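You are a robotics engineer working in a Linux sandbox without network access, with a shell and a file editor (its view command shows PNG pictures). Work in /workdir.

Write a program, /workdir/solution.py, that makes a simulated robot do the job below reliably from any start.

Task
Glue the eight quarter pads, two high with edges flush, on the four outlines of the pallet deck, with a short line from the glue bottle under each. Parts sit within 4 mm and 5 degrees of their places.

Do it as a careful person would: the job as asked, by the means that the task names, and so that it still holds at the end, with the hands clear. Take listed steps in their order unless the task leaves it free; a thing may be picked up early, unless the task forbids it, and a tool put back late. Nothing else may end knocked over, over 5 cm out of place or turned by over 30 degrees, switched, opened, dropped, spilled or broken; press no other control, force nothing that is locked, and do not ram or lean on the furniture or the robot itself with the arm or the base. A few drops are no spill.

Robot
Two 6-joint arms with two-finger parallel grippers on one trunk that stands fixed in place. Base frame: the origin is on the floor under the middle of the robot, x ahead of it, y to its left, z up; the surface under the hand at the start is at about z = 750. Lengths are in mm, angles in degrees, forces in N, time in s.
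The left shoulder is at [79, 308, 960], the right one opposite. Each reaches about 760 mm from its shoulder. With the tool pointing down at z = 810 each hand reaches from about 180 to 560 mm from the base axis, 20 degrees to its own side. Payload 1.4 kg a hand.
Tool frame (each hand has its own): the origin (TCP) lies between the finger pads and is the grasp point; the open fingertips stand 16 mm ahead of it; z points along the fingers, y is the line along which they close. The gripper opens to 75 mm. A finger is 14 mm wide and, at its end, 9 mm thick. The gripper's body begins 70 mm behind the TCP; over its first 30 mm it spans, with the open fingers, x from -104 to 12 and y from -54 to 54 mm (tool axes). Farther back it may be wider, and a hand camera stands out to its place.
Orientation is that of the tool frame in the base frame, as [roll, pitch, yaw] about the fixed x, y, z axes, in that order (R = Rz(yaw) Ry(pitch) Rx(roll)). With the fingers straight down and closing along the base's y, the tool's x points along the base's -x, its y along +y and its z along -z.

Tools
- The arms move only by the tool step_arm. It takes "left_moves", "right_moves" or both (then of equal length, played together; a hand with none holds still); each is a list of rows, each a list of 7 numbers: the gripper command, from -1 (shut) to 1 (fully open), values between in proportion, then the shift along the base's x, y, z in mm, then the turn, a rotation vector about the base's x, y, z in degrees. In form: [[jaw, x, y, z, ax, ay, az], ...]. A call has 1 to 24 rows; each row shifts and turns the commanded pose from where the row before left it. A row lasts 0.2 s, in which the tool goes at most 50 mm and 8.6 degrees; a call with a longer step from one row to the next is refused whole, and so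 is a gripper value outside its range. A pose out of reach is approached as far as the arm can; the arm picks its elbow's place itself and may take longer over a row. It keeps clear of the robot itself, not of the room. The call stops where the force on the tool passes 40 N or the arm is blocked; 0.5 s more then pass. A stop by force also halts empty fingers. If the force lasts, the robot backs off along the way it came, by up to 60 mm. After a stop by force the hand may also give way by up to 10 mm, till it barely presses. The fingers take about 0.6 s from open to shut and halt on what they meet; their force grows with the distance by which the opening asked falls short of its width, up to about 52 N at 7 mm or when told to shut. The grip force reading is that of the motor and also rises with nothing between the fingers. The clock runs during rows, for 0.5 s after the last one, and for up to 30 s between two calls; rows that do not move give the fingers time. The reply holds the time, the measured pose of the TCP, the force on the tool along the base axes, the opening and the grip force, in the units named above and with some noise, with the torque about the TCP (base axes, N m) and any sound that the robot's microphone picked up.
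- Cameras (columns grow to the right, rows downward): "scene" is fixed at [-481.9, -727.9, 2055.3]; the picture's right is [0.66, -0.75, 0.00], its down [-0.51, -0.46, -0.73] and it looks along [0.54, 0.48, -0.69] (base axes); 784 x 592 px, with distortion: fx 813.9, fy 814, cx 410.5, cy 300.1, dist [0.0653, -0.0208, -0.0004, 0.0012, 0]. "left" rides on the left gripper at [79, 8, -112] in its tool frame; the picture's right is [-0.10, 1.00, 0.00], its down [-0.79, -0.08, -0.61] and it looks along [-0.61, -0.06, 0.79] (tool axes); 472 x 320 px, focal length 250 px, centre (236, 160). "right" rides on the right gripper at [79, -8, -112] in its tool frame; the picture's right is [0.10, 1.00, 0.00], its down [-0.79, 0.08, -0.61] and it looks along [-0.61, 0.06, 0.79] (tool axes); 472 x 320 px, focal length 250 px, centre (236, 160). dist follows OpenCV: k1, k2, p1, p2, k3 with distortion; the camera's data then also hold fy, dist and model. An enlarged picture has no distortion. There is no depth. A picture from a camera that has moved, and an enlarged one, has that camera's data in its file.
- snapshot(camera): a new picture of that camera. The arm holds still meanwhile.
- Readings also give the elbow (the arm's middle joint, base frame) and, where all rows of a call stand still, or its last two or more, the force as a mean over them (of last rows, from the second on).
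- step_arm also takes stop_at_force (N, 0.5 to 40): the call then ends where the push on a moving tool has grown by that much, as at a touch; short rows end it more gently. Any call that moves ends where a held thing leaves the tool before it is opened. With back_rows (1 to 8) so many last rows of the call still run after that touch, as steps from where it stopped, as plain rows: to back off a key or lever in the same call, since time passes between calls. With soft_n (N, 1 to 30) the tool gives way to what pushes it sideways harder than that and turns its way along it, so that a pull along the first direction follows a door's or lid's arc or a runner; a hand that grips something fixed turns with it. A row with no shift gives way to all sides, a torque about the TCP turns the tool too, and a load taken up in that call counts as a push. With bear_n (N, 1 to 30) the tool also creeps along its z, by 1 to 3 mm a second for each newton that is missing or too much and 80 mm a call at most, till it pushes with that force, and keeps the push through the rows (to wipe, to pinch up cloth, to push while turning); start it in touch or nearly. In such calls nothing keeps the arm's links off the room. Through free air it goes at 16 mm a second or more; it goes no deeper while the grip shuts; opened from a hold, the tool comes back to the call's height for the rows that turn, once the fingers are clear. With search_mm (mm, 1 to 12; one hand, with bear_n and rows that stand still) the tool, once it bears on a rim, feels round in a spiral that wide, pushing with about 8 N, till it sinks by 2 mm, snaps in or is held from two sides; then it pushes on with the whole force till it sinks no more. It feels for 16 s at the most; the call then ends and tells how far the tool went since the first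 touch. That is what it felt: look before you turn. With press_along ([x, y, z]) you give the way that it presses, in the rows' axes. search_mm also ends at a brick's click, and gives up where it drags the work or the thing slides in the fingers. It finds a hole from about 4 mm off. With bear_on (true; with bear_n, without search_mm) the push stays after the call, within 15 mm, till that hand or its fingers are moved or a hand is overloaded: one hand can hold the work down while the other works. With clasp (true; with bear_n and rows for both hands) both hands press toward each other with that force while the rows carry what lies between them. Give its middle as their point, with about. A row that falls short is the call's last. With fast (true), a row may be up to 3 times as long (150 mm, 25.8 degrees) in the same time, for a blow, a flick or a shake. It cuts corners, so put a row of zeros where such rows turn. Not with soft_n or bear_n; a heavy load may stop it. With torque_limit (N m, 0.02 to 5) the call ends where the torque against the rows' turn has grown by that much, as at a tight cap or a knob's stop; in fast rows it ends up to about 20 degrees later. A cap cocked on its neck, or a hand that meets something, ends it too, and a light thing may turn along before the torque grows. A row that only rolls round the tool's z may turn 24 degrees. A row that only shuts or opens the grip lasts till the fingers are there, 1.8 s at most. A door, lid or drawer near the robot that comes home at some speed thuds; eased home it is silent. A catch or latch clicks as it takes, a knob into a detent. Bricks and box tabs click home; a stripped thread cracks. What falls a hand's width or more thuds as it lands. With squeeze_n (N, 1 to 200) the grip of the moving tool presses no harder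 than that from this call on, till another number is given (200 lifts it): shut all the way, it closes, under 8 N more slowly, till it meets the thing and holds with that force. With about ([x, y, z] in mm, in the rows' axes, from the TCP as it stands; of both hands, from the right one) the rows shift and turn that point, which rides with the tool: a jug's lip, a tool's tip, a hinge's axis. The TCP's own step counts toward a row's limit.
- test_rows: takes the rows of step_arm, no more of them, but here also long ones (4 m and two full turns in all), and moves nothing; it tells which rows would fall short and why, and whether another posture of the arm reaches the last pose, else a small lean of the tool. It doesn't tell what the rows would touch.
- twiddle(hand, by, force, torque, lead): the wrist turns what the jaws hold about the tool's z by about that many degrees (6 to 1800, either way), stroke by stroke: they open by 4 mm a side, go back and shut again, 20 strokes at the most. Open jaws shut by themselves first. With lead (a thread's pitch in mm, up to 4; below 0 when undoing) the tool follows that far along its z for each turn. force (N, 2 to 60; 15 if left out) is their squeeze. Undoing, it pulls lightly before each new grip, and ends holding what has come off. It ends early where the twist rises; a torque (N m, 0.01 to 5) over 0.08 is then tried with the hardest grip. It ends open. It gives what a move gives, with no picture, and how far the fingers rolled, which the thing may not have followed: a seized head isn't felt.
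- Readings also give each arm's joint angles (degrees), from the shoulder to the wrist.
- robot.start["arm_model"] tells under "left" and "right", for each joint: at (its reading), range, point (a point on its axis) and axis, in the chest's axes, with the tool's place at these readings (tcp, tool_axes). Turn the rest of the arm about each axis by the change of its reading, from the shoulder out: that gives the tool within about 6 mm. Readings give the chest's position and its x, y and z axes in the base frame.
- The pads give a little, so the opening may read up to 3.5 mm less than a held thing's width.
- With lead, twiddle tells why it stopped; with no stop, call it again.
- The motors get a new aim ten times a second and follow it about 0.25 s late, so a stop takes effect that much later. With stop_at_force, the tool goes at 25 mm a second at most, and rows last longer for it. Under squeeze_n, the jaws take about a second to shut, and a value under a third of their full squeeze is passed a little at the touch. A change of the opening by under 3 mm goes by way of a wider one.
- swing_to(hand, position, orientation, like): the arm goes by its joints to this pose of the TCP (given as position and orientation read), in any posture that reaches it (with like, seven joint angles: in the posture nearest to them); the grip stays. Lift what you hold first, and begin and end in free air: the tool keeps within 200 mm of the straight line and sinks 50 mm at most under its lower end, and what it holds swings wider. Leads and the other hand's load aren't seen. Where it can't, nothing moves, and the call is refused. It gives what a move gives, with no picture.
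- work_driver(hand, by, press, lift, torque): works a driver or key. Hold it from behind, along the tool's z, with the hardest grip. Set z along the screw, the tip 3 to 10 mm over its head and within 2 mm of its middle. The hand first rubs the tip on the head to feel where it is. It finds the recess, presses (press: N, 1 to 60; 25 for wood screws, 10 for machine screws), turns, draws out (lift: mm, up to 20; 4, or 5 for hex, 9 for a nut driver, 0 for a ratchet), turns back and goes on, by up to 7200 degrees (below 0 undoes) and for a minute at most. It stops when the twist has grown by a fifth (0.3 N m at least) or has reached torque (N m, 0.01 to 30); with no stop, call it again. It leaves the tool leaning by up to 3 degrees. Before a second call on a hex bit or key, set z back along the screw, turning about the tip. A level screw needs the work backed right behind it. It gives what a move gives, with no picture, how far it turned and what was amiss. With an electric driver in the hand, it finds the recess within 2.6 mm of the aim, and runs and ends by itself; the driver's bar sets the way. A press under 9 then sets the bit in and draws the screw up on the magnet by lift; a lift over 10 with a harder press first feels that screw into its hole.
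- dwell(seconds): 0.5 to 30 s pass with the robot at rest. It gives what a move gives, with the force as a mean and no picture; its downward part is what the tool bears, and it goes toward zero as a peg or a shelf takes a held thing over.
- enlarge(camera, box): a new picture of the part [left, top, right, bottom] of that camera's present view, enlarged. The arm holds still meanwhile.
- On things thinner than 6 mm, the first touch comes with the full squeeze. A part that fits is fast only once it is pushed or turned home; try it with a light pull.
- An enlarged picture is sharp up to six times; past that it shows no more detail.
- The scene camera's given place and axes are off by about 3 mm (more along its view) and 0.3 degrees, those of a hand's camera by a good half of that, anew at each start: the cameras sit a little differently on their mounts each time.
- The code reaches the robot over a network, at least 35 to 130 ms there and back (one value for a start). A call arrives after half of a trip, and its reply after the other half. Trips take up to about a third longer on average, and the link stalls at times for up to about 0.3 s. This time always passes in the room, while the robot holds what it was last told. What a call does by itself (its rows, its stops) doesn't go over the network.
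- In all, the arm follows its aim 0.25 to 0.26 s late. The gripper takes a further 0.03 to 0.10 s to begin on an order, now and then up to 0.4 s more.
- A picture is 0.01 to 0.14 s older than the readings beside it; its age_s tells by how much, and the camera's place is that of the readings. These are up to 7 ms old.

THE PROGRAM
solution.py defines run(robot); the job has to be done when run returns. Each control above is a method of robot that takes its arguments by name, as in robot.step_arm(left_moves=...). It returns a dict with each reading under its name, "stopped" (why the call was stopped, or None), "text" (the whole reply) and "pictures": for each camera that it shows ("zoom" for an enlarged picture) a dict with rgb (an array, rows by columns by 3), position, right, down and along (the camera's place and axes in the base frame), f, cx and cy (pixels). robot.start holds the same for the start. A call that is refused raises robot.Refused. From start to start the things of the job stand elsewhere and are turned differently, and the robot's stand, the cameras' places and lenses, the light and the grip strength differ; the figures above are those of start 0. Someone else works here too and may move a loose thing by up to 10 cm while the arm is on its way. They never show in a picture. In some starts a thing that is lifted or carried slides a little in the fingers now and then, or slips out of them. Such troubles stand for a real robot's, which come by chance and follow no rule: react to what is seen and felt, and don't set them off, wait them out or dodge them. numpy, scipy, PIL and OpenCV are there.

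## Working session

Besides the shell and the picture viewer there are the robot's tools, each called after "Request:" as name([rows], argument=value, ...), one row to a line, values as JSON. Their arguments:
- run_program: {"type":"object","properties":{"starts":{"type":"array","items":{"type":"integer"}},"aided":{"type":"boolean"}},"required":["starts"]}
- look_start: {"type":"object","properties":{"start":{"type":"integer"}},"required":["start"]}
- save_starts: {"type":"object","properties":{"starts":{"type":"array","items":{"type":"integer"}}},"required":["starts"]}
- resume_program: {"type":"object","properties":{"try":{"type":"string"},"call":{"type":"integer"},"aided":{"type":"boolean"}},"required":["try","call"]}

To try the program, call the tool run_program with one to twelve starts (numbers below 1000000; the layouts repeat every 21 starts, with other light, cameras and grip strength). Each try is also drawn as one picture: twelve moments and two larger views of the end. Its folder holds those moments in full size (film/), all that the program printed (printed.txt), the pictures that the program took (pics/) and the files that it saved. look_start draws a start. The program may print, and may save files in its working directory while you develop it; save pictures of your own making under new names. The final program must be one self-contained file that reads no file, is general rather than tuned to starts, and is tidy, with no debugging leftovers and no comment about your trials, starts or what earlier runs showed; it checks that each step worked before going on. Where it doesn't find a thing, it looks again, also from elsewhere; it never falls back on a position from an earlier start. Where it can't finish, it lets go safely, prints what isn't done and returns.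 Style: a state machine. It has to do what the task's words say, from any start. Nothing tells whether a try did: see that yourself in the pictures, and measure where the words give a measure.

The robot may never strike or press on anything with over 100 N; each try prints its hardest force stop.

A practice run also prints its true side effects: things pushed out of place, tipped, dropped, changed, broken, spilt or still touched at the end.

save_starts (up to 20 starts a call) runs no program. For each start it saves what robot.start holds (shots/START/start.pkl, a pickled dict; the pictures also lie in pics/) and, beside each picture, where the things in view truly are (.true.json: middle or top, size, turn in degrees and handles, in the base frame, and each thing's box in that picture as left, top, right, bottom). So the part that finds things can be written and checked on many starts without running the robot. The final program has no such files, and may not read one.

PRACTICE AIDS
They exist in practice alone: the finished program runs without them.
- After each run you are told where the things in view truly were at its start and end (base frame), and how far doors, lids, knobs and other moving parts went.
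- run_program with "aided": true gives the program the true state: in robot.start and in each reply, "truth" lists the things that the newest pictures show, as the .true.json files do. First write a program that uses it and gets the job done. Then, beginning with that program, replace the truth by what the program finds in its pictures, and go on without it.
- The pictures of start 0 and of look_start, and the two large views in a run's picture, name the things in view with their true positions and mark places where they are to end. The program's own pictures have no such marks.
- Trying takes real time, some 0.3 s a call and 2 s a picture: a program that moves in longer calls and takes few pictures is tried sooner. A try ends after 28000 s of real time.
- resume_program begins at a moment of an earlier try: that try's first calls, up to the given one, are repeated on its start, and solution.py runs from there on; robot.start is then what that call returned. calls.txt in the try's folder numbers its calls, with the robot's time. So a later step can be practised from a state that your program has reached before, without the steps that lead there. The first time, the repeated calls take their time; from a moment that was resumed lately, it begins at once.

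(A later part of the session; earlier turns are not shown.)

```bash
cd /workdir; cat src/40_plan.py
```

```text
# ------------------------------------------------------------------------------- the bench, plans

PICK_HOVER, LAY_HOVER, BOTTLE_HOVER, GLUE_HOVER = 55.0, 45.0, 75.0, 22.0
BOTTLE_STANDOFF = 60.0
CAREFUL = 24.0           # a cost up to which a pick is a sure thing
BOTTLE_GRIP = 100.0      # the height of the grip above the bottle's tip
LINE = 60.0              # the length of a line of glue
HOOK_DEPTH = 14.0        # how far below its top a fingertip hooks a pad
DRAG = 0.5               # the share of a pressing fingertip's way that a pad follows
ENDS = turn(Z, np.array([0.0, 180.0]))     # a pad can be taken from either end

# Doubts about the deck's pose: from anywhere, from over a spot, and from near where it was last seen.
ROUGH = (2.0, 2.0, 1.2, 0.25, 0.25, 0.4)
LEVEL = (1.5, 1.5, 0.3, 0.08, 0.08, 0.2)
KNOWN = (0.5, 0.8, 0.12, 0.04, 0.04, 0.12)

# Ways to hold a pad: the tool's poses in the pad's frame, a cost for each, and the opening to use.
Grips = namedtuple("Grips", "poses costs opening")


def laying_grips():
    """Square grips near the pad's middle, with which it can be laid exactly."""
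    tilt, back = combinations((0, -10, -20, 10, 20, 28, 35), (0, -20, 12, 24))
    costs = 0.3 * np.abs(tilt) + 0.012 * tilt ** 2 + 0.015 * back ** 2 + 20 * (back < 0)
    return Grips(shift(-back, 0.0, 6.0) @ pointing(tilt), costs, 68.0)


def fetching_grips():
    """Grips that only bring a pad nearer. For more reach they may be slanted, askew or at its very end."""
    tilt, back, roll, yaw = combinations((-20, 0, 15, 28, 36, 42, 47, 51), (-20, 0, 12, 24, 34, 42), (0, -9, 9, -15, 15), (0, -16, 16))
    poses = turn(Z, yaw) @ turn(X, roll) @ pointing(tilt)
    lowest = apply(poses, np.vstack([finger(sign, 70.0)[:4] for sign in (-1, 1)]))[..., Z].min(1)
    z = 5 - PAD[Z] - lowest - np.abs(roll) / 4 + 0.8 * np.maximum(tilt - 42, 0) * (roll == 0)
    y = (8 * poses[:, X, Z] * poses[:, X, Y] + (2.5 - z) * poses[:, Z, Y]) / poses[:, Y, Y]
    poses = shift(-back, y, z) @ poses
    bite = PAD[X] - np.abs(apply(poses, [(0, -28, 9), (0, 28, 9)])[..., X]).max(1)
    costs = 0.1 * np.abs(tilt) + 0.02 * np.maximum(tilt - 35, 0) ** 2 + 0.6 * np.abs(roll) + np.abs(yaw)
    keep = (bite > 10) & (roll * yaw >= 0) & ((yaw == 0) | (tilt > 20))
    return Grips(poses[keep], (costs + 40 * np.exp(-bite / 10))[keep], OPEN)


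LAYING, FETCHING = laying_grips(), fetching_grips()


@dataclass(eq=False)
class Loose:
    """A pad on the bench."""
    pose: np.ndarray
    seen_from: float     # the distance at which its pose was measured
    hits: int = 1
    tried: tuple = ()    # the tool's poses in the attempts on it that failed

    def reluctance(self, tools):
        """A cost for doing again what has failed."""
        return 10.0 * len(self.tried) + 25 * likeness(tools, self.tried)


@dataclass(eq=False)
class Spot:
    """An outline and what stands on it; poses are in the deck's frame."""
    place: np.ndarray
    pads: list
    glued_at: float = -np.inf
    drawn_at: float = None
    strokes: int = 0
    white: float = 0.0   # the area of glue seen on it

    def surface(self, layer=None):
        return raised(self.place, 2 * PAD[Z] * (len(self.pads) if layer is None else layer))


# A pad's move: `grip` is the tool in the pad's frame; it goes to `spot`, or else to `goal` on the bench.
Move = namedtuple("Move", "cost arm pad start grip goal spot")
Pull = namedtuple("Pull", "cost arm pad start end force way length")
Gluing = namedtuple("Gluing", "cost arm grip take strokes")      # strokes: spot, start, end


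def overlap(pad, other):
    return distance(apply(pad, [(-24, 0, 0), (0, 0, 0), (24, 0, 0)]), [Solid(other, PAD)]).min() < 12


def nearer_end(pad, like):
    """A pad's pose, taken from the end that makes it most like another."""
    return pad @ ENDS[int(pad[:3, X] @ like[:3, X] < 0)]


def ground(top):
    return block(np.eye(4), (-1000, 1500), (-1500, 1500), (0, top))


def grip_efforts(arm, pads, grips, hover, solids):
    """The effort for each pad pose, end and grip, at the pad and above it."""
    tools = pads[..., None, None, :, :] @ ENDS[:, None] @ grips.poses
    cost = arm.effort(tools, grips.opening, solids)
    fine = np.isfinite(cost)
    cost[fine] = np.maximum(cost[fine], arm.effort(raised(tools[fine], hover), grips.opening, solids))
    return cost


def some(grips, which):
    return Grips(grips.poses[which], grips.costs[which], grips.opening)


def fingertip_strokes(pad, way, arm):
    """Tool poses from which the shut fingers can draw a pad along `way`, hooked behind one of its
    sides or else pressing on its top; for each, how far it can take the pad and how askew it acts."""
    lean, tilt, spin = combinations((0, -12, 12, -26, 26), (0, 20, 33, 42, 49, 55, 60, 65), (0, -70, 70, -88, 88, -105, 105))
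    turned = turn(Z, heading(pad[:3, 3] - arm.chain.stand[:3, 3]) + lean) @ pointing(tilt) @ turn(Z, spin)
    sections = np.vstack([finger(sign, 0.0).reshape(5, 4, 3)[:3] for sign in (-1, 1)]).reshape(2, 3, 4, 3)
    points = apply(turned, np.linspace(sections[:, :-1], sections[:, 1:], 9).reshape(-1, 3))
    lowest, every = points[np.arange(len(points)), points[..., Z].argmin(1)], np.arange(len(points))
    local = way @ pad[:3, :3]
    sides = [*[(x, y * PAD[Y], 0, y) for x in (-38, -18, 0, 18, 38) for y in (-1, 1)], (-PAD[X], 0, -1, 0), (PAD[X], 0, 1, 0)]
    for x, y, *normal in [*sides, *product((-34, -12, 12, 34), (-15, 0, 15), [0], [0])]:
        contact, outward = apply(pad, [(x, y, PAD[Z])])[0], pad[:3, :2] @ normal
        if outward @ way < -0.6:
            below = points[..., Z] < lowest[:, None, Z] + HOOK_DEPTH + 2
            places = contact + 5 * outward - points[every, np.where(below, points @ outward, np.inf).argmin(1)]
            places[:, Z] = contact[Z] - HOOK_DEPTH - lowest[:, Z]
            askew = 0.15 * abs(x * local[Y] - y * local[X]) + 25 * (1 + outward @ way)
            yield shift(*places.T) @ turned, np.inf, askew + 0.08 * tilt
        elif not outward.any():
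            ahead = ((PAD[:2] - [x, y] * np.sign(local[:2])) / (np.abs(local[:2]) + 1e-6)).min()
            yield shift(*(contact - lowest).T) @ turned, (ahead - 20) / (1 / DRAG - 1), 12 + 0.08 * tilt


class Bench:
    """What is known of the things, and the plans that follow from it."""

    def __init__(self, deck, arms):
        self.deck, self.arms = deck, arms
        self.frame = levelled(deck, TABLE)
        self.spots = [Spot(shift(x, y), []) for x, y in OUTLINES]
        self.loose = []
        self.bottle = None
        self.card_end = 55.0
        self.daring = CAREFUL     # the most that a pick may cost

    @property
    def bearer(self):
        """The arm that holds the bottle, if any."""
        return next((arm for arm in self.arms if arm.holding == "bottle"), None)

    # -- what stands in the way

    def surroundings(self):
        """The robot's shelf and what lines the work top: racks left, stock right, the card behind."""
        far = [x for x, y, _ in apply(inv(self.frame), [pad.pose[:3, 3] for pad in self.sure_pads()] or np.zeros((0, 3)))
               if x > -50 and y > 250]
        self.card_end = min([self.card_end, *[x - 90 for x in far]])
        return [SHELF,
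                block(self.frame, (-1000, -435), (-130, 150), (0, 110)),
                block(self.frame, (-1000, -450), (105, 200), (0, 138)),
                block(self.frame, (485, 1200), (-60, 700), (0, 180)),
                block(self.frame @ shift(y=266.0) @ turn(X, -20.0), (-1000, self.card_end), (0, 200), (0, 290))]

    def jig(self):
        return Solid(raised(self.deck, -15.0), np.array([160.0, 114.0, 13.0]))

    def stacks(self, layers=0, but=None):
        heights = [(spot, max(len(spot.pads), layers)) for spot in self.spots if spot is not but]
        return [Solid(raised(self.deck @ spot.place, n * PAD[Z]), PAD * [1, 1, n]) for spot, n in heights if n]

    def holder(self, with_bottle=True):
        if self.bottle is None:
            return []
        solids = [column(self.bottle, 30, TABLE, HOLDER_RIM), Solid(levelled(self.bottle, TABLE), np.array([0, 0, 8.0]), 46)]
        return solids + [column(self.bottle, BOTTLE_RADIUS, TABLE, HOLDER_FLOOR + BOTTLE_LENGTH)] * with_bottle

    def standing_bottle(self):
        return self.holder(not self.bearer)[2:]

    def solids(self, but=None, layers=0, with_bottle=True):
        return (self.surroundings() + self.holder(with_bottle) + self.stacks(layers, but)
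                + [Solid(pad.pose, PAD) for pad in self.loose if pad is not but])

    def airways(self):
        """The solids for a journey, which keeps above the loose pads wherever they may lie."""
        top = HOLDER_FLOOR + BOTTLE_LENGTH if self.bottle is None else TABLE + 2 * PAD[Z] + 5
        return self.surroundings() + self.holder(not self.bearer) + self.stacks() + [ground(top)]

    # -- where the pads are

    def note(self, view, hidden=()):
        """Bring the loose pads up to date with a picture."""
        hidden = [*hidden, *[shape_of(solid) for solid in self.stacks() + self.standing_bottle()]]
        fresh = [pose for pose in find_pads(view, self.deck, hidden) if self.on_top(pose, 0.0)]
        mask, cardboard = view.without(hidden), view.cardboard()
        for pad in list(self.loose):
            span = norm(pad.pose[:3, 3] - view.eye) ** 2 / (view.eye[Z] - TABLE)
            match = [k for k, pose in enumerate(fresh) if overlap(pose, pad.pose)]
            top = apply(pad.pose, np.c_[combinations((-38, 0, 38), (-16, 16)).T, [PAD[Z]] * 6])
            if match:
                pose = fresh.pop(match[0])
                pad.hits += 1
                if span < pad.seen_from or span < 500:
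                    pad.pose, pad.seen_from = pose, span
            elif span < 900 and view.shows(top, mask).all() and view.sample(cardboard, view.pixels(top)).mean() < 0:
                self.loose.remove(pad)
        self.loose += [Loose(pose, norm(pose[:3, 3] - view.eye) ** 2 / (view.eye[Z] - TABLE)) for pose in fresh]

    def sight(self, view, spot, deck, hidden=(), doubt=ROUGH):
        """The deck near a guess, as a picture shows it round a spot: by its edges, its outlines and
        the pads laid so far. None if the picture is at odds with that."""
        def model(frame):
            groups = by_contrast(view, frame, flat_edges(view, frame, apply(local, points), normals, None, masks[0]))
            for other in self.spots:
                if other.pads:
                    edges = top_edges(view, frame, local @ other.pads[-1], masks[len(other.pads)])
                    groups += [by_contrast(view, frame, edges)[0], foot_edges(view, frame, local @ other.place, beside)]
                else:
                    groups.append(outline_edges(view, frame, local @ other.place, masks[0]))
            return groups

        local, (points, normals) = inv(spot.place), rim(DECK, 5.0, 5.0)
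        masks = [self.clear_above(view, layer, hidden) for layer in range(3)]
        laid = [shape_of(Solid(self.deck @ pad, PAD - 0.7)) for other in self.spots for pad in other.pads]
        beside = view.without(laid, masks[2], margin=0)
        fit = track(view, deck @ spot.place, model, doubt, (8, 5, 3, 2, 2))
        return fit.pose @ local if fit.found >= 0.45 * fit.shown - 5 else None

    def clear_above(self, view, layer, hidden=()):
        """The part of a picture in which nothing stands before so many layers of pads."""
        taller = [Solid(self.deck @ pad, PAD + 0.5) for spot in self.spots for pad in spot.pads[layer:]]
        return view.without([*hidden, *map(shape_of, taller + self.standing_bottle())])

    def on_top(self, poses, margin):
        local = (inv(self.deck) @ poses)[..., :2, 3]
        low, high = np.array(BENCH).T
        return ((local > low + margin) & (local < high - margin)).all(-1)

    def sure_pads(self):
        return [pad for pad in self.loose if pad.hits > 1 or pad.seen_from < 350]

    def openings(self):
        """The places still to be filled, as spot and layer, the lower layer first."""
        return [(spot, layer) for layer in (0, 1) for spot in self.spots if len(spot.pads) <= layer]

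    # -- plans for the pads

    def lay_costs(self, spot, layer):
        """For each arm, end and laying grip."""
        pad = raised(self.deck @ spot.surface(layer), PAD[Z])
        solids = self.solids(but=spot, layers=layer + 1)
        return np.array([grip_efforts(arm, pad, LAYING, LAY_HOVER, solids) for arm in self.arms]) + LAYING.costs

    def pick_efforts(self, poses, but, layers, grips, bearer=None):
        """For each arm, pose of the pad, end and grip, while `bearer` holds the bottle out of the way."""
        solids = self.solids(but, layers, with_bottle=not bearer) + [self.jig()]
        busy = np.full(poses.shape[:-2] + (len(ENDS), len(grips.poses)), np.inf)
        return np.array([busy if arm is bearer else grip_efforts(arm, poses, grips, PICK_HOVER, solids) for arm in self.arms])

    def pick_costs(self, pad, layers, grips, extra=0.0, bearer=None):
        """For each arm, end and grip; inf where that is more than is dared."""
        costs = self.pick_efforts(pad.pose, pad, layers, grips, bearer) + extra
        costs += 25 * likeness(pad.pose @ ENDS[:, None] @ grips.poses, pad.tried)
        return np.where(costs < self.daring, costs + 10 * len(pad.tried), np.inf)

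    def fetch_costs(self, pad, bearer=None):
        return self.pick_costs(pad, 0, FETCHING, FETCHING.costs, bearer)

    def matches(self):
        """The best moves that take pads straight to the places still to be filled: one list entry
        for each opening, None where no pad is handy."""
        openings, pads = self.openings(), self.sure_pads()
        picks = {layer: [self.pick_costs(pad, layer + 1, LAYING) for pad in pads] for layer in {layer for _, layer in openings}}
        table = []
        for spot, layer in openings:
            lay = self.lay_costs(spot, layer)
            table.append([])
            for pad, pick in zip(pads, picks[layer]):
                total = pick.min(1) + lay.min(1)
                a, g = np.unravel_index(total.argmin(), total.shape)
                goal = raised(spot.surface(layer), PAD[Z]) @ ENDS[lay[a, :, g].argmin()]
                start = pad.pose @ ENDS[pick[a, :, g].argmin()]
                table[-1].append(Move(total[a, g], self.arms[a], pad, start, LAYING.poses[g], goal, spot))
        costs = [[min(move.cost, 2e4 / (1 + layer)) for move in row] for row, (_, layer) in zip(table, openings)]
        moves = [None] * len(openings)
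        for row, col in zip(*linear_sum_assignment(np.reshape(costs, (len(openings), len(pads))))):
            if np.isfinite(table[row][col].cost):
                moves[row] = table[row][col]
        return moves

    def free_places(self, but=None):
        """Poses on the bench with room for a pad and for the fingers round it."""
        x, y, yaw = combinations(*[np.arange(low + 25, high, 25.0) for low, high in BENCH], (0, 45, 90, 135))
        places = self.deck @ flat(x, y, TABLE + PAD[Z] - DECK_TOP, yaw)
        edge = apply(places, rim(PAD, 25.0)[0] - [0, 0, 10])
        free = distance(edge, self.solids(but=but) + [self.jig()]).min(1) > 24
        return places[free & (apply(inv(self.deck), edge)[..., Y].min(1) > BENCH[Y][0])]

    def prospects(self, places, pad, spot, layer):
        """For each place on the bench, the cost of getting a pad from there to the spot: straight
        or, if no arm that can lay it there can get at it now, by one more fetch."""
        lays = self.lay_costs(spot, layer).min(1)
        best = np.unique(np.argsort(lays)[:, :3 if self.daring == CAREFUL else 8])
        picks = self.pick_efforts(places, pad, layer + 1, some(LAYING, best)).min(2)
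        costs = np.where(picks < 0.6 * self.daring, picks + lays[:, None, best], np.inf).min((0, 2))
        able = np.isfinite(lays.min(1))
        if self.daring > CAREFUL and self.fetch_costs(pad)[able].min() > 2 * CAREFUL:
            plain = some(FETCHING, FETCHING.costs < 12)
            picks = (self.pick_efforts(places, pad, 0, plain) + plain.costs)[able].min((0, 2, 3))
            costs = np.minimum(costs, np.where(picks < 1.5 * CAREFUL, picks + 70, np.inf))
        return costs

    def fetch(self, pad, spot, bearer):
        """The best move of a pad to a place on the bench from which it can go on to the spot."""
        picks = self.fetch_costs(pad, bearer)
        if not np.isfinite(picks.min()):
            return None
        places = self.free_places(pad)
        onward = self.prospects(places, pad, spot, len(spot.pads))
        places, onward = places[np.isfinite(onward)], onward[np.isfinite(onward)]
        moves, solids = [], self.solids(but=pad) + [self.jig()]
        for arm, pick in zip(self.arms, picks):
            for g in np.argsort(pick.min(0))[:8]:
                if np.isfinite(pick[:, g].min()) and len(places):
                    total = grip_efforts(arm, places, some(FETCHING, [g]), PICK_HOVER, solids)[..., 0]
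                    total += (3 * pick[:, g].min() + onward + 0.02 * apart(places, pad.pose))[:, None]
                    k, end = np.unravel_index(total.argmin(), total.shape)
                    start = pad.pose @ ENDS[pick[:, g].argmin()]
                    moves.append(Move(total[k, end], arm, pad, start, FETCHING.poses[g], places[k] @ ENDS[end], None))
        return cheapest(moves)

    def awkwardness(self, poses, pad, bearer):
        """How hard a pad would be to fetch in each of these poses."""
        costs = self.pick_efforts(poses, pad, 0, FETCHING, bearer) + FETCHING.costs
        return np.minimum(costs.min((0, 2, 3)), 100.0)

    def pull(self, pad, bearer):
        """The best stroke that draws a pad along, on a straight way to where it is easier to fetch."""
        solids = self.solids(but=pad, with_bottle=not bearer) + [self.jig()]
        arms = [arm for arm in self.arms if arm is not bearer]
        ways, lengths = turn(Z, np.arange(0, 360, 20.0))[:, :3, X], np.array([0, 15, 30, 50, 70, 95, 125, 160.0])
        poses = shift(*np.moveaxis(lengths[:, None, None] * ways, -1, 0)) @ pad.pose
        gaps = distance(apply(poses, rim(PAD, 15.0)[0] - [0, 0, 10]), solids).min(-1)
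        free = np.logical_and.accumulate((gaps >= np.minimum(12, gaps[0] - 1)) & self.on_top(poses, 25.0))
        free &= np.any([apart(poses, arm.chain.stand) < apart(pad.pose, arm.chain.stand) - 1 for arm in arms], 0)
        gains = np.zeros(free.shape)
        gains[free] = self.awkwardness(pad.pose[None], pad, bearer) - self.awkwardness(poses[free], pad, bearer)
        gains += 10 * len(pad.tried) * free - 0.1 * lengths[:, None]
        pulls = []
        for n in np.argsort(-gains.max(0)):
            if gains[:, n].max() > 5 and len({tuple(pull.way) for pull in pulls}) < 3:
                pulls += self.strokes(arms, pad, ways[n], lengths[gains[:, n].argmax()], gains[:, n].max(), solids)
        return cheapest(pulls)

    @staticmethod
    def strokes(arms, pad, way, length, gain, solids):
        """The strokes that take a pad so far along a way, or a part of it."""
        pulls, solids = [], solids + [ground(TABLE - 4)]
        for arm in arms:
            for starts, most, askew in fingertip_strokes(pad.pose, way, arm):
                efforts = arm.effort(starts, 0.0, solids + [Solid(pad.pose, PAD - 9)])
                fine = np.flatnonzero(np.isfinite(efforts))
                starts, efforts, askew = starts[fine], efforts[fine], askew[fine]
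                efforts = np.maximum(efforts, arm.effort(raised(starts, 30.0), 0.0, solids))
                for part in np.unique(np.minimum([18, 40, 65, 90], min(length, most))) if len(fine) and most > 8 else ():
                    ends = shift(*way * (part + 10 if np.isinf(most) else part / DRAG)) @ starts
                    efforts = np.maximum(efforts, arm.effort(ends, 0.0, solids))
                    cost = efforts + askew + pad.reluctance(starts) - gain - 15 * part / length
                    k = cost.argmin()
                    if np.isfinite(cost[k]):
                        pulls.append(Pull(cost[k], arm, pad, starts[k], ends[k], 2.0 * np.isfinite(most), way, part))
        return pulls

    def next_task(self, wet):
        """What to do next, given the spots with wet glue: a Move, a Pull, a Gluing or nothing."""
        for self.daring, layers in ((CAREFUL, 1), (np.inf, 1), (CAREFUL, 2), (np.inf, 2)):
            moves = dict(zip(self.openings(), self.matches()))
            next_up = {spot: move for (spot, layer), move in moves.items()
                       if layer == len(spot.pads) and (move or np.isfinite(self.lay_costs(spot, layer).min()))}
            ready = [next_up[spot] for spot in wet if next_up.get(spot)]
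            due = {spot: move for spot, move in next_up.items() if len(spot.pads) < layers} or next_up
            lacking = [spot for spot in due if not due[spot]]
            promised = [move.pad for move in moves.values() if move]
            idle = [pad for pad in self.sure_pads() if pad not in promised and len(pad.tried) < 6]
            shielded = [pad for pad in idle if self.bottle is not None and apart(pad.pose, self.bottle) < 175]
            if self.bearer:
                task = self.preparation(lacking, shielded, self.bearer)
            elif ready:
                task = ready[0]
            else:
                task = self.preparation(lacking, idle)
                task = self.clearing(lacking, shielded, task) or task or self.gluing([spot for spot in due if due[spot]])
            if task:
                return task
        return None

    def preparation(self, spots, pads, bearer=None):
        """A move or a pull that makes one of the pads handy for one of the spots."""
        for spot in spots:
            move = cheapest([self.fetch(pad, spot, bearer) for pad in pads])
            if move:
                return move
        return cheapest([self.pull(pad, bearer) for pad in pads if spots and np.isinf(self.fetch_costs(pad, bearer).min())])

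    def clearing(self, spots, pads, otherwise):
        """A way to lift the bottle out, if that lets the other arm get at a pad which it could hardly move else."""
        if isinstance(otherwise, Move) or (otherwise and (otherwise.pad not in pads or otherwise.length > 25)):
            return None
        pads = [pad for pad in pads if self.fetch_costs(pad).min() > 50]
        tasks = [(self.preparation(spots, pads, arm), arm) for arm in self.arms]
        return cheapest(plan._replace(cost=plan.cost + 3 * task.cost * isinstance(task, Pull))
                        for task, arm in tasks if task for plan in self.bottle_plans([arm], []))

    def putting_aside(self, arm, grip):
        """The best place on the bench for the pad that an arm holds."""
        places = self.free_places()
        cost = grip_efforts(arm, places, Grips(grip[None], None, OPEN), PICK_HOVER, self.solids() + [self.jig()])[..., 0]
        cost += 0.05 * apart(places, arm.pose)[:, None]
        k, end = np.unravel_index(cost.argmin(), cost.shape)
        return cheapest([Move(cost[k, end], arm, None, None, grip, places[k] @ ENDS[end], None)])

    # -- plans for the glue

    def gluing(self, spots):
        """The best way to take the bottle and draw a line on as many of these spots as one grip allows."""
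        if self.bottle is None:
            return None
        return cheapest(plan for plan in self.bottle_plans(self.arms, spots) if plan.strokes)

    def bottle_plans(self, arms, spots):
        headings = turn(Z, np.arange(0, 360, 10.0))
        solids = self.solids(with_bottle=False)
        for arm, tilt in product(arms, (30, 40, 50, 60)):
            grip = shift(z=BOTTLE_GRIP) @ pointing(tilt)

            def best_heading(tips, standoffs=0.0):
                tools = tips[:, None] @ headings @ grip @ shift(z=standoffs)
                twisted = np.abs(arm.chain.inverse(tools[0])[:, 4:] - [90, 0]) @ [0.3, 0.1]
                cost = arm.effort(tools, OPEN, solids).max(0) + twisted
                return cost.min(), headings[cost.argmin()]

            tip = shift(*self.bottle[:3, 3])
            cost, facing = best_heading(raised(tip, np.array([0, BOTTLE_HOVER, 0])), [[0], [0], [-BOTTLE_STANDOFF]])
            strokes = []
            for spot in spots:
                lane = (0, 10, -10)[spot.strokes % 3]
                ends = self.deck @ spot.surface() @ shift(np.array([-LINE, LINE]) / 2, lane)
                ends = shift(*ends[np.argsort(-apart(ends, arm.chain.stand)), :3, 3].T)
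                effort, way = best_heading(np.concatenate([ends, raised(ends, GLUE_HOVER)]))
                cost += min(effort, 1000)
                if np.isfinite(effort):
                    strokes.append((spot, *(ends @ way)))
            yield Gluing(cost + 0.5 * abs(tilt - 42), arm, grip, tip @ facing, strokes)

    # -- places to look from

    def viewpoints(self, arm, target, spans, tilts=(-15, 0, 15, 30)):
        """Tool poses that put a point in the free part of the picture, their joint angles and effort."""
        bearing, tilt, span = combinations(np.arange(0, 360, 15), tilts, spans)
        poses = flat(*target[:3, 3], bearing) @ pointing(tilt) @ shift(0.42 * span - 79, 0.0, 112 - 0.91 * span)
        cost = arm.effort(raised(poses, -15.0), OPEN, self.airways()) + arm.effort(poses, OPEN, self.airways())
        sight = np.linspace(target[:3, 3] + [0, 0, 35], apply(poses, [(79, 0, -112)])[:, 0], 12)
        keep = (cost < 40) & (distance(sight, [SHELF] + self.standing_bottle()).min(0) > 10)
        return poses[keep], arm.chain.inverse(poses[keep]), (cost + 0.1 * span + 0.3 * np.abs(tilt))[keep]


def cheapest(plans):
    return min((plan for plan in plans if plan and np.isfinite(plan.cost)), key=lambda plan: plan.cost, default=None)
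```

```bash
cd /workdir; cat src/50_job.py
```

```text
# --------------------------------------------------------------------------------------- the job

WET = 210.0          # seconds for which a line of glue is trusted to be wet
SETTING = 6.0        # seconds for which a laid pad is held still
GLUE_PRESS, GLUE_SPEED = 6.0, 2.2
LOW_HOVER, LAST_HOVER = 9.0, 3.5
LOOKOUTS = ((-290, -30), (-290, 190), (-70, 210), (290, 200), (290, -30))    # in the deck's frame
MOST_STEPS, MOST_TROUBLES, MOST_SURVEYS = 220, 25, 3


class Job:
    """The state machine. Each state is a method that returns the next state, or None at the end."""

    def __init__(self, robot):
        self.arms = [Arm(robot, "left"), Arm(robot, "right")]
        self.arm = self.arms[0]      # the one at work
        self.bench = None
        self.calibrated = False
        self.sightings = []
        self.postures = {}           # while calibrating: the joint angles each arm has looked from
        self.task = None             # the Move, Pull or Gluing under way
        self.gluing = None           # the last Gluing
        self.lookouts_used = []
        self.surveys = 0
        self.state = self.find_deck

    def run(self):
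        troubles = 0
        for _ in range(MOST_STEPS):
            try:
                self.state = self.state()
            except Trouble as trouble:
                print(f"{self.state.__name__}: {trouble}")
                self.arm.mishaps.append(self.arm.pose)
                troubles += 1
                self.state = self.recover if troubles < MOST_TROUBLES else None
            if self.state is None:
                break
        self.withdraw()

    # -- helpers

    @property
    def now(self):
        return max(arm.reply["time_s"] for arm in self.arms)

    def park(self, arm):
        if norm(arm.pose[:3, 3] - arm.rest[:3, 3]) > 40:
            arm.travel(arm.rest, self.bench.airways())

    def use(self, arm):
        """Put an arm to work, with the other one out of its way."""
        for other in self.arms:
            if other is not arm:
                self.park(other)
        self.arm = arm
        return arm

    def look_at(self, target, arms=None, spans=(270, 330, 400, 480), afresh=False):
        """A picture of a place by the handiest arm; `afresh`, from where none was taken yet."""
        choices = []
        for arm in arms or [arm for arm in self.bench.arms if not arm.holding]:
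            poses, joints, cost = self.bench.viewpoints(arm, target, spans)
            cost = cost + 0.06 * norm(joints - arm.q, axis=1) + 8 * (arm is not self.arm)
            for used in self.lookouts_used if afresh else ():
                cost += 40 * np.exp(-norm(step_between(poses, used[None]) * [1, 1, 1, 2, 2, 2], axis=1) / 90)
            choices += [(c, arm, pose) for c, pose in zip(cost, poses)]
        if not choices:
            raise Trouble("no place to look from")
        _, arm, pose = min(choices, key=lambda choice: choice[0])
        self.lookouts_used.append(pose)
        self.use(arm).travel(pose, self.bench.airways())
        return arm.look()

    def add_sighting(self, view, guesses):
        """Calibrate with one more picture of the bare deck; returns whether the picture shows it."""
        for guess in guesses:
            fit = fit_deck(view, guess)
            if fit:
                deck = self.bench.deck if self.sightings else levelled(fit.pose, DECK_TOP)
                seen = inv(view.camera) @ fit.pose
                self.sightings.append(Sighting(self.arm, view.reading, self.arm.rising, seen, inv(fit.information)))
                self.bench.deck = calibrate(self.arms, self.sightings, deck)
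                return True
        return False

    def gauge_bottle(self):
        """Measure how the bottle sits in the fingers; returns whether that is still a good hold."""
        arm = self.arm
        view = arm.look_at_hold()
        fit = fit_held_bottle(view, view.tool @ arm.in_hand)
        if fit:
            arm.in_hand = inv(view.tool) @ fit.pose
        slid = step_between(self.gluing.grip, inv(arm.in_hand))
        return bool(fit) and norm(slid[:3]) < 14 and norm(slid[3:]) < 8

    def held_shape(self, view):
        return shape_of(Solid(view.tool @ self.arm.in_hand, PAD + 1))

    def is_wet(self, spot):
        return self.now - spot.glued_at < WET

    # -- states: getting to know the bench

    def find_deck(self):
        """Look round, and take a second look at whatever might be the deck."""
        self.sightings, self.postures = [], {}
        for bearing in (15.0, 50.0, -20.0, -55.0):
            guesses = [turn(Z, bearing) @ flat(440.0, 0.0, DECK_TOP, -90.0)]
            for _ in range(2):
                if guesses:
                    self.bench = Bench(guesses[0], self.arms)
                    view = self.look_at(guesses[0], spans=(360, 400, 450), afresh=True)
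                    guesses = deck_candidates(view)
                    if self.add_sighting(view, guesses):
                        self.bench = Bench(self.bench.deck, [arm for arm in self.arms if apart(arm.motors.stand, self.bench.deck) < 670])
                        return self.calibrate
        print("The pallet deck is nowhere to be seen.")
        return None

    def calibrate(self):
        bench = self.bench
        for arm in sorted(bench.arms, key=lambda arm: arm is not self.arm):
            poses, joints, _ = bench.viewpoints(arm, bench.deck, (310, 350, 400))
            tried = self.postures.setdefault(arm, [arm.q])
            while len(poses) and sum(s.arm is arm for s in self.sightings) < 7 and len(tried) < 12:
                best = np.min([norm((joints - q) * [1, 1, 1, 1, 1, 0.5], axis=1) for q in tried], 0).argmax()
                tried.append(joints[best])
                self.use(arm).travel(poses[best], self.bench.airways())
                view = arm.look()
                self.add_sighting(view, [bench.deck, *deck_candidates(view)[:1]])
        arms = [arm for arm in bench.arms if sum(s.arm is arm for s in self.sightings) >= 3]
        if not arms:
            self.sightings = []
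            raise Trouble("the deck was seen too seldom")
        self.bench, self.calibrated = Bench(bench.deck, arms), True
        return self.survey

    def survey(self):
        bench = self.bench
        self.surveys += 1
        targets = [bench.frame @ shift(x, y, 2 * PAD[Z]) for x, y in LOOKOUTS]
        if bench.bottle is None:
            targets.insert(0, bench.frame @ shift(0.0, 130.0, 100.0))
        while targets and not self.all_found():
            view = self.look_at(targets.pop(0), spans=(330, 400, 480), afresh=self.surveys > 1)
            if bench.bottle is None:
                fit = find_bottle(view, bench.deck)
                bench.bottle = fit and shift(*fit.pose[:2, 3], HOLDER_FLOOR)
            bench.note(view)
            targets.sort(key=lambda target: apart(target, self.arm.pose))
        for pad in [pad for pad in bench.loose if pad not in bench.sure_pads()]:
            bench.note(self.look_at(raised(pad.pose, PAD[Z]), afresh=True))
        bench.loose = bench.sure_pads()
        return self.plan

    def all_found(self):
        return self.bench.bottle is not None and len(self.bench.sure_pads()) >= len(self.bench.openings())

    # -- states: choosing what to do

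    def plan(self):
        bench = self.bench
        wet = sorted(filter(self.is_wet, bench.spots), key=lambda spot: spot.glued_at)
        self.task = bench.next_task(wet) if bench.openings() else None
        if self.all_found():
            self.surveys = 0
        elif self.surveys < MOST_SURVEYS and not (isinstance(self.task, Move) and self.task.spot):
            return self.survey
        if bench.bearer and not self.task:
            self.use(bench.bearer)
            return self.return_bottle
        return {Move: self.pick, Pull: self.pull, Gluing: self.take_bottle}.get(type(self.task))

    # -- states: the pads

    def pull(self):
        bench, pad = self.bench, self.task.pad
        planned = pad.pose
        bench.note(self.look_at(raised(pad.pose, PAD[Z]), [self.task.arm]))
        if pad not in bench.loose or apart(pad.pose, planned) > 12:
            return self.plan
        arm, before = self.use(self.task.arm), nearer_end(pad.pose, planned)
        start = before @ inv(planned) @ self.task.start
        pad.tried += (start,)
        arm.jaw = 0.0
        arm.travel(raised(start, 30.0), self.bench.airways())
        arm.settle(raised(start, 30.0), 2.0)
        fit = fit_pad(arm.look(), before, (8, 8, 4, 0.3, 0.3, 5), (20, 12, 8, 5, 3, 2.5), least=28)
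        if fit and apart(fit.pose, before) < 20:
            start = shift(*(fit.pose @ inv(before) @ start - start)[:3, 3]) @ start
            arm.line(raised(start, 26.0), speed=8.0)
            arm.settle(raised(start, 26.0), 2.0)
        end = self.task.end @ inv(self.task.start) @ start
        press = dict(push=(0, 0, -self.task.force), at=(0, 0, FINGERTIP))
        arm.line(start, speed=8.0, **press)
        arm.line(end, speed=6.0, **press)
        arm.line(raised(arm.pose, 40.0))
        arm.jaw = OPEN
        pad.pose, pad.seen_from = shift(*self.task.way * self.task.length) @ before, np.inf
        bench.note(self.look_at(raised(pad.pose, PAD[Z]), [arm]))
        if apart(pad.pose, before) > 4:
            pad.tried = ()
        return self.plan

    def pick(self):
        bench, move = self.bench, self.task
        arm, pad, start = self.use(move.arm), move.pad, move.start
        arm.jaw = (LAYING if move.spot else FETCHING).opening
        arm.travel(raised(start @ move.grip, PICK_HOVER), self.bench.airways())
        view = arm.look()
        fit = fit_pad(view, start, reaches=(20, 12, 8, 5, 3, 2.5))
        bench.note(view)
        if not fit:
            pad.hits, pad.seen_from, pad.tried = 0, np.inf, (*pad.tried, start @ move.grip)
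            return self.plan
        if apart(fit.pose, start) > 15:
            return self.plan
        if pad not in bench.loose:
            bench.loose.append(pad)
        pad.pose = start = levelled(fit.pose, fit.pose[Z, 3])
        goal = start @ move.grip
        pad.tried += (goal,)
        if not np.isfinite(arm.effort(goal[None], arm.jaw - 4, bench.solids(but=pad))[0]):
            return self.plan
        arm.line(raised(goal, 32.0))
        arm.settle(raised(goal, 32.0), 2.0)
        if pad_has_slid(arm.look(), start, 7.0):
            arm.line(raised(goal, PICK_HOVER))
            return self.plan
        arm.line(goal, speed=10.0)
        if arm.pose[Z, 3] > goal[Z, 3] + 8:
            raise Trouble("the fingers don't get down beside the pad")
        arm.settle(goal, 3.0)
        arm.take_hold("pad", start, 2.5 if move.spot else 15.0)
        bench.loose.remove(pad)
        arm.line(raised(goal, PICK_HOVER))
        return self.gauge_pad if move.spot else self.set_down

    def gauge_pad(self):
        """Measure how the pad sits in the fingers; its edges show best over the bare bench."""
        arm = self.arm
        hover = raised(arm.taken_from @ self.task.grip, PICK_HOVER)
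        if apart(arm.pose, hover) > 20:
            arm.travel(hover, self.bench.airways())
        view = arm.look_at_hold()
        fit = fit_held_pad(view, view.tool @ arm.in_hand)
        if not fit:
            raise Trouble("can't make out the pad in the fingers")
        arm.in_hand = inv(view.tool) @ fit.pose
        return self.lay

    def set_down(self):
        arm, bench, goal = self.arm, self.bench, self.task.goal
        arm.travel(raised(arm.tool_for(goal), PICK_HOVER), self.bench.airways())
        view = arm.look_at_hold()
        bench.note(view, [self.held_shape(view)])
        if distance(apply(goal, rim(PAD, 20.0)[0]), bench.solids()).min() < 6:
            raise Trouble("the place for the pad is taken")
        arm.line(raised(arm.tool_for(goal), LOW_HOVER))
        arm.line(raised(arm.tool_for(goal), -1.0), speed=5.0, push=(0, 0, -1))
        pad = Loose(levelled(arm.pose @ arm.in_hand, goal[Z, 3]), 400.0, 2)
        arm.let_go(OPEN)
        bench.loose.append(pad)
        arm.line(raised(arm.pose, PICK_HOVER))
        bench.note(arm.look())
        return self.plan

    def lay(self):
        arm, bench, spot, goal = self.arm, self.bench, self.task.spot, self.task.goal
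        level = np.array([1, 1, 0, 0, 0, 1])
        if spot.pads:
            goal = goal @ twist(0.5 * level * untwist(inv(goal) @ nearer_end(spot.pads[-1], goal)))
        deck, bias = bench.deck, np.zeros(6)

        def measure_error(tolerance):
            """How far the pad is from its place; None if it has slid in the fingers."""
            nonlocal deck
            for doubt in (LEVEL if deck is bench.deck else KNOWN, LEVEL, ROUGH):
                view = arm.look_at_hold()
                if pad_has_slid(view, view.tool @ arm.in_hand, tolerance):
                    arm.line(raised(arm.tool_for(deck @ goal), LAY_HOVER))
                    return None
                seen = bench.sight(view, spot, deck, [self.held_shape(view)], doubt)
                if seen is not None:
                    deck = seen
                    return untwist(inv(deck @ goal) @ view.tool @ arm.in_hand)
                arm.wait(0.5)
            raise Trouble("the deck isn't where it was")

        def aim():
            return arm.tool_for(deck @ goal @ twist(bias))

        def misfit():
            """How far the pad is from its outline, or from the pad under it if that is more."""
            pad = goal @ twist(error)
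            return max(apart(pad, place) for place in [spot.place, *spot.pads])

        arm.travel(raised(aim(), LAY_HOVER), self.bench.airways())
        if measure_error(2.0) is None:
            return self.gauge_pad
        arm.line(arm.above(aim(), LOW_HOVER), speed=12.0)
        if measure_error(2.0) is None:
            return self.gauge_pad
        arm.line_up(aim(), LOW_HOVER, 1.2)
        for attempt in range(4):
            arm.line_up(aim(), LAST_HOVER, 0.8)
            if measure_error(4.0) is None:
                return self.gauge_pad
            arm.line_up(aim(), LAST_HOVER, 0.5)
            arm.touch_down(aim())
            error = measure_error(6.0)
            if error is None:
                return self.gauge_pad
            if misfit() < 2.1 + 0.3 * attempt and abs(error[5]) < 2.5 and error[Z] < 2.5:
                break
            bias -= 0.3 * error * level
        else:
            raise Trouble("the pad doesn't come down on its place")
        arm.wait(2.0)
        arm.press(2.0)
        arm.wait(SETTING)
        spot.pads.append(goal @ twist(error * level))
        spot.glued_at, spot.strokes, spot.white = -np.inf, 0, 0
        arm.let_go(LAYING.opening)
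        arm.line(raised(arm.pose, PICK_HOVER))
        return self.check_pad

    def check_pad(self):
        """See that the pad has stayed where it was laid."""
        bench, spot = self.bench, self.task.spot
        for attempt in range(3):
            view = self.look_at(bench.deck @ spot.surface(), afresh=True) if attempt else self.arm.look()
            deck = bench.sight(view, spot, bench.deck)
            if deck is not None and pad_lies_at(view, deck @ spot.pads[-1], bench.clear_above(view, len(spot.pads))):
                return self.plan
        if (glue_on(view, bench.deck @ spot.surface(len(spot.pads) - 1)) > 1).sum() >= 30:
            spot.pads.pop()
        raise Trouble("the pad isn't to be seen where it was laid")

    # -- states: the glue

    def take_bottle(self):
        bench, plan = self.bench, self.task
        self.gluing = plan
        arm, standoff = self.use(plan.arm), plan.grip @ shift(z=-BOTTLE_STANDOFF)
        arm.jaw = OPEN
        arm.travel(plan.take @ standoff, self.bench.airways())
        fit = fit_bottle(arm.look(), plan.take, reaches=(20, 12, 8, 5, 3, 2.5), share=0.6)
        if not fit:
            bench.bottle = None
            raise Trouble("the bottle isn't where it was")
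        take = flat(*fit.pose[:2, 3], HOLDER_FLOOR, heading(plan.take[:3, X]))
        bench.bottle = take
        arm.line(take @ standoff, take @ plan.grip, speed=14.0)
        arm.settle(take @ plan.grip, 2.0)
        arm.take_hold("bottle", take)
        arm.line(raised(arm.pose, BOTTLE_HOVER), speed=10.0)
        if not self.gauge_bottle():
            raise Trouble("the bottle doesn't sit right in the fingers")
        return self.draw_lines if plan.strokes else self.plan

    def draw_lines(self):
        arm, plan = self.arm, self.task

        def tool(tip, height):
            pose = raised(tip, height) @ plan.grip
            return shift(*(raised(tip, height) - pose @ arm.in_hand)[:3, 3]) @ pose

        for spot, start, end in plan.strokes:
            arm.travel(tool(start, GLUE_HOVER), self.bench.airways())
            if not self.gauge_bottle():
                break
            arm.line(tool(start, 5.0), speed=10.0)
            arm.settle(tool(start, 5.0), 1.5)
            press = dict(push=(0, 0, -GLUE_PRESS - min(spot.strokes, 2)), at=arm.in_hand[:3, 3])
            spot.strokes += 1
            spot.drawn_at = self.now
            arm.line(tool(start, -2.0), tool(end, -2.0), speed=GLUE_SPEED, **press)
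            arm.line(tool(end, GLUE_HOVER), speed=10.0)
        return self.return_bottle

    def return_bottle(self):
        arm, home = self.arm, self.bench.bottle
        arm.travel(raised(arm.tool_for(home), BOTTLE_HOVER), self.bench.airways())
        self.gauge_bottle()
        arm.settle(raised(arm.tool_for(home), BOTTLE_HOVER), 2.5)
        for offset in ((0, 0), (0, 6), (0, -6), (6, 0), (-6, 0)):
            goal = shift(*offset) @ arm.tool_for(home)
            arm.line(raised(goal, 40.0), speed=10.0)
            arm.settle(raised(goal, 40.0), 2.0)
            arm.line(goal, speed=7.0, push=(0, 0, -1.5))
            self.gauge_bottle()
            if (arm.pose @ arm.in_hand)[Z, 3] < HOLDER_FLOOR + 7:
                break
        else:
            raise Trouble("the bottle doesn't go down into its holder")
        arm.let_go(OPEN)
        arm.line(arm.pose @ shift(z=-BOTTLE_STANDOFF), speed=14.0)
        if not fit_bottle(arm.look(), home, (6, 6, 3, 3, 3, 0), (12, 8, 5, 3, 2.5), 0.6):
            self.bench.bottle = None
            raise Trouble("the bottle doesn't stand in its holder")
        return self.inspect_glue

    def inspect_glue(self):
        bench = self.bench
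        unchecked = [spot for spot in bench.spots if spot.drawn_at]
        for attempt in range(7):
            if unchecked:
                unchecked.append(unchecked.pop(0))
                view = self.look_at(bench.deck @ unchecked[0].surface(), afresh=attempt > 3)
                deck = bench.sight(view, unchecked[0], bench.deck)
                for spot in list(unchecked) if deck is not None else ():
                    mask = bench.clear_above(view, len(spot.pads))
                    if view.shows(apply(deck @ spot.surface(), rim((38, 18), 8.0)[0]), mask).all():
                        white = glue_on(view, deck @ spot.surface())
                        if (white - spot.white * (spot.strokes <= 3) > 1).sum() >= 30:
                            spot.glued_at = spot.drawn_at
                        spot.white, spot.drawn_at = white, None
                        unchecked.remove(spot)
        return self.plan

    # -- states: after trouble, and at the end

    def recover(self):
        arm = self.arm
        arm.wait(0.5)
        if arm.holding and arm.opening < 35:
            arm.holding = arm.in_hand = None
        if not arm.holding:
            arm.grip(max(arm.jaw, LAYING.opening))
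        if arm.pose[Z, 3] < 950:
            arm.line(raised(arm.pose, float(np.clip(900 - arm.pose[Z, 3], 10, 60))), speed=10.0)
        if not self.calibrated:
            return self.calibrate if self.sightings else self.find_deck
        if arm.holding == "bottle":
            return self.return_bottle
        if arm.holding == "pad":
            self.task = self.bench.putting_aside(arm, inv(arm.in_hand))
            return self.set_down if self.task else None
        return self.plan

    def withdraw(self):
        """Put back whatever is still held, and take the hands away."""
        for arm in sorted(self.arms, key=lambda arm: arm is not self.arm):
            try:
                if arm.holding:
                    goal = arm.tool_for(arm.taken_from)
                    self.use(arm).travel(raised(goal, BOTTLE_HOVER), self.bench.airways())
                    arm.line(goal, speed=7.0, push=(0, 0, -1))
                    arm.let_go(OPEN)
                    arm.line(arm.pose @ shift(z=-BOTTLE_STANDOFF), speed=14.0)
                self.park(arm)
            except Trouble as trouble:
                print(f"withdraw: {trouble}")
        self.arm.wait(15)
        left = len(self.bench.openings())
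        print(f"Not done: {left} of the eight pads aren't glued on." if left else "All eight pads are glued on.")


def run(robot):
    Job(robot).run()
```

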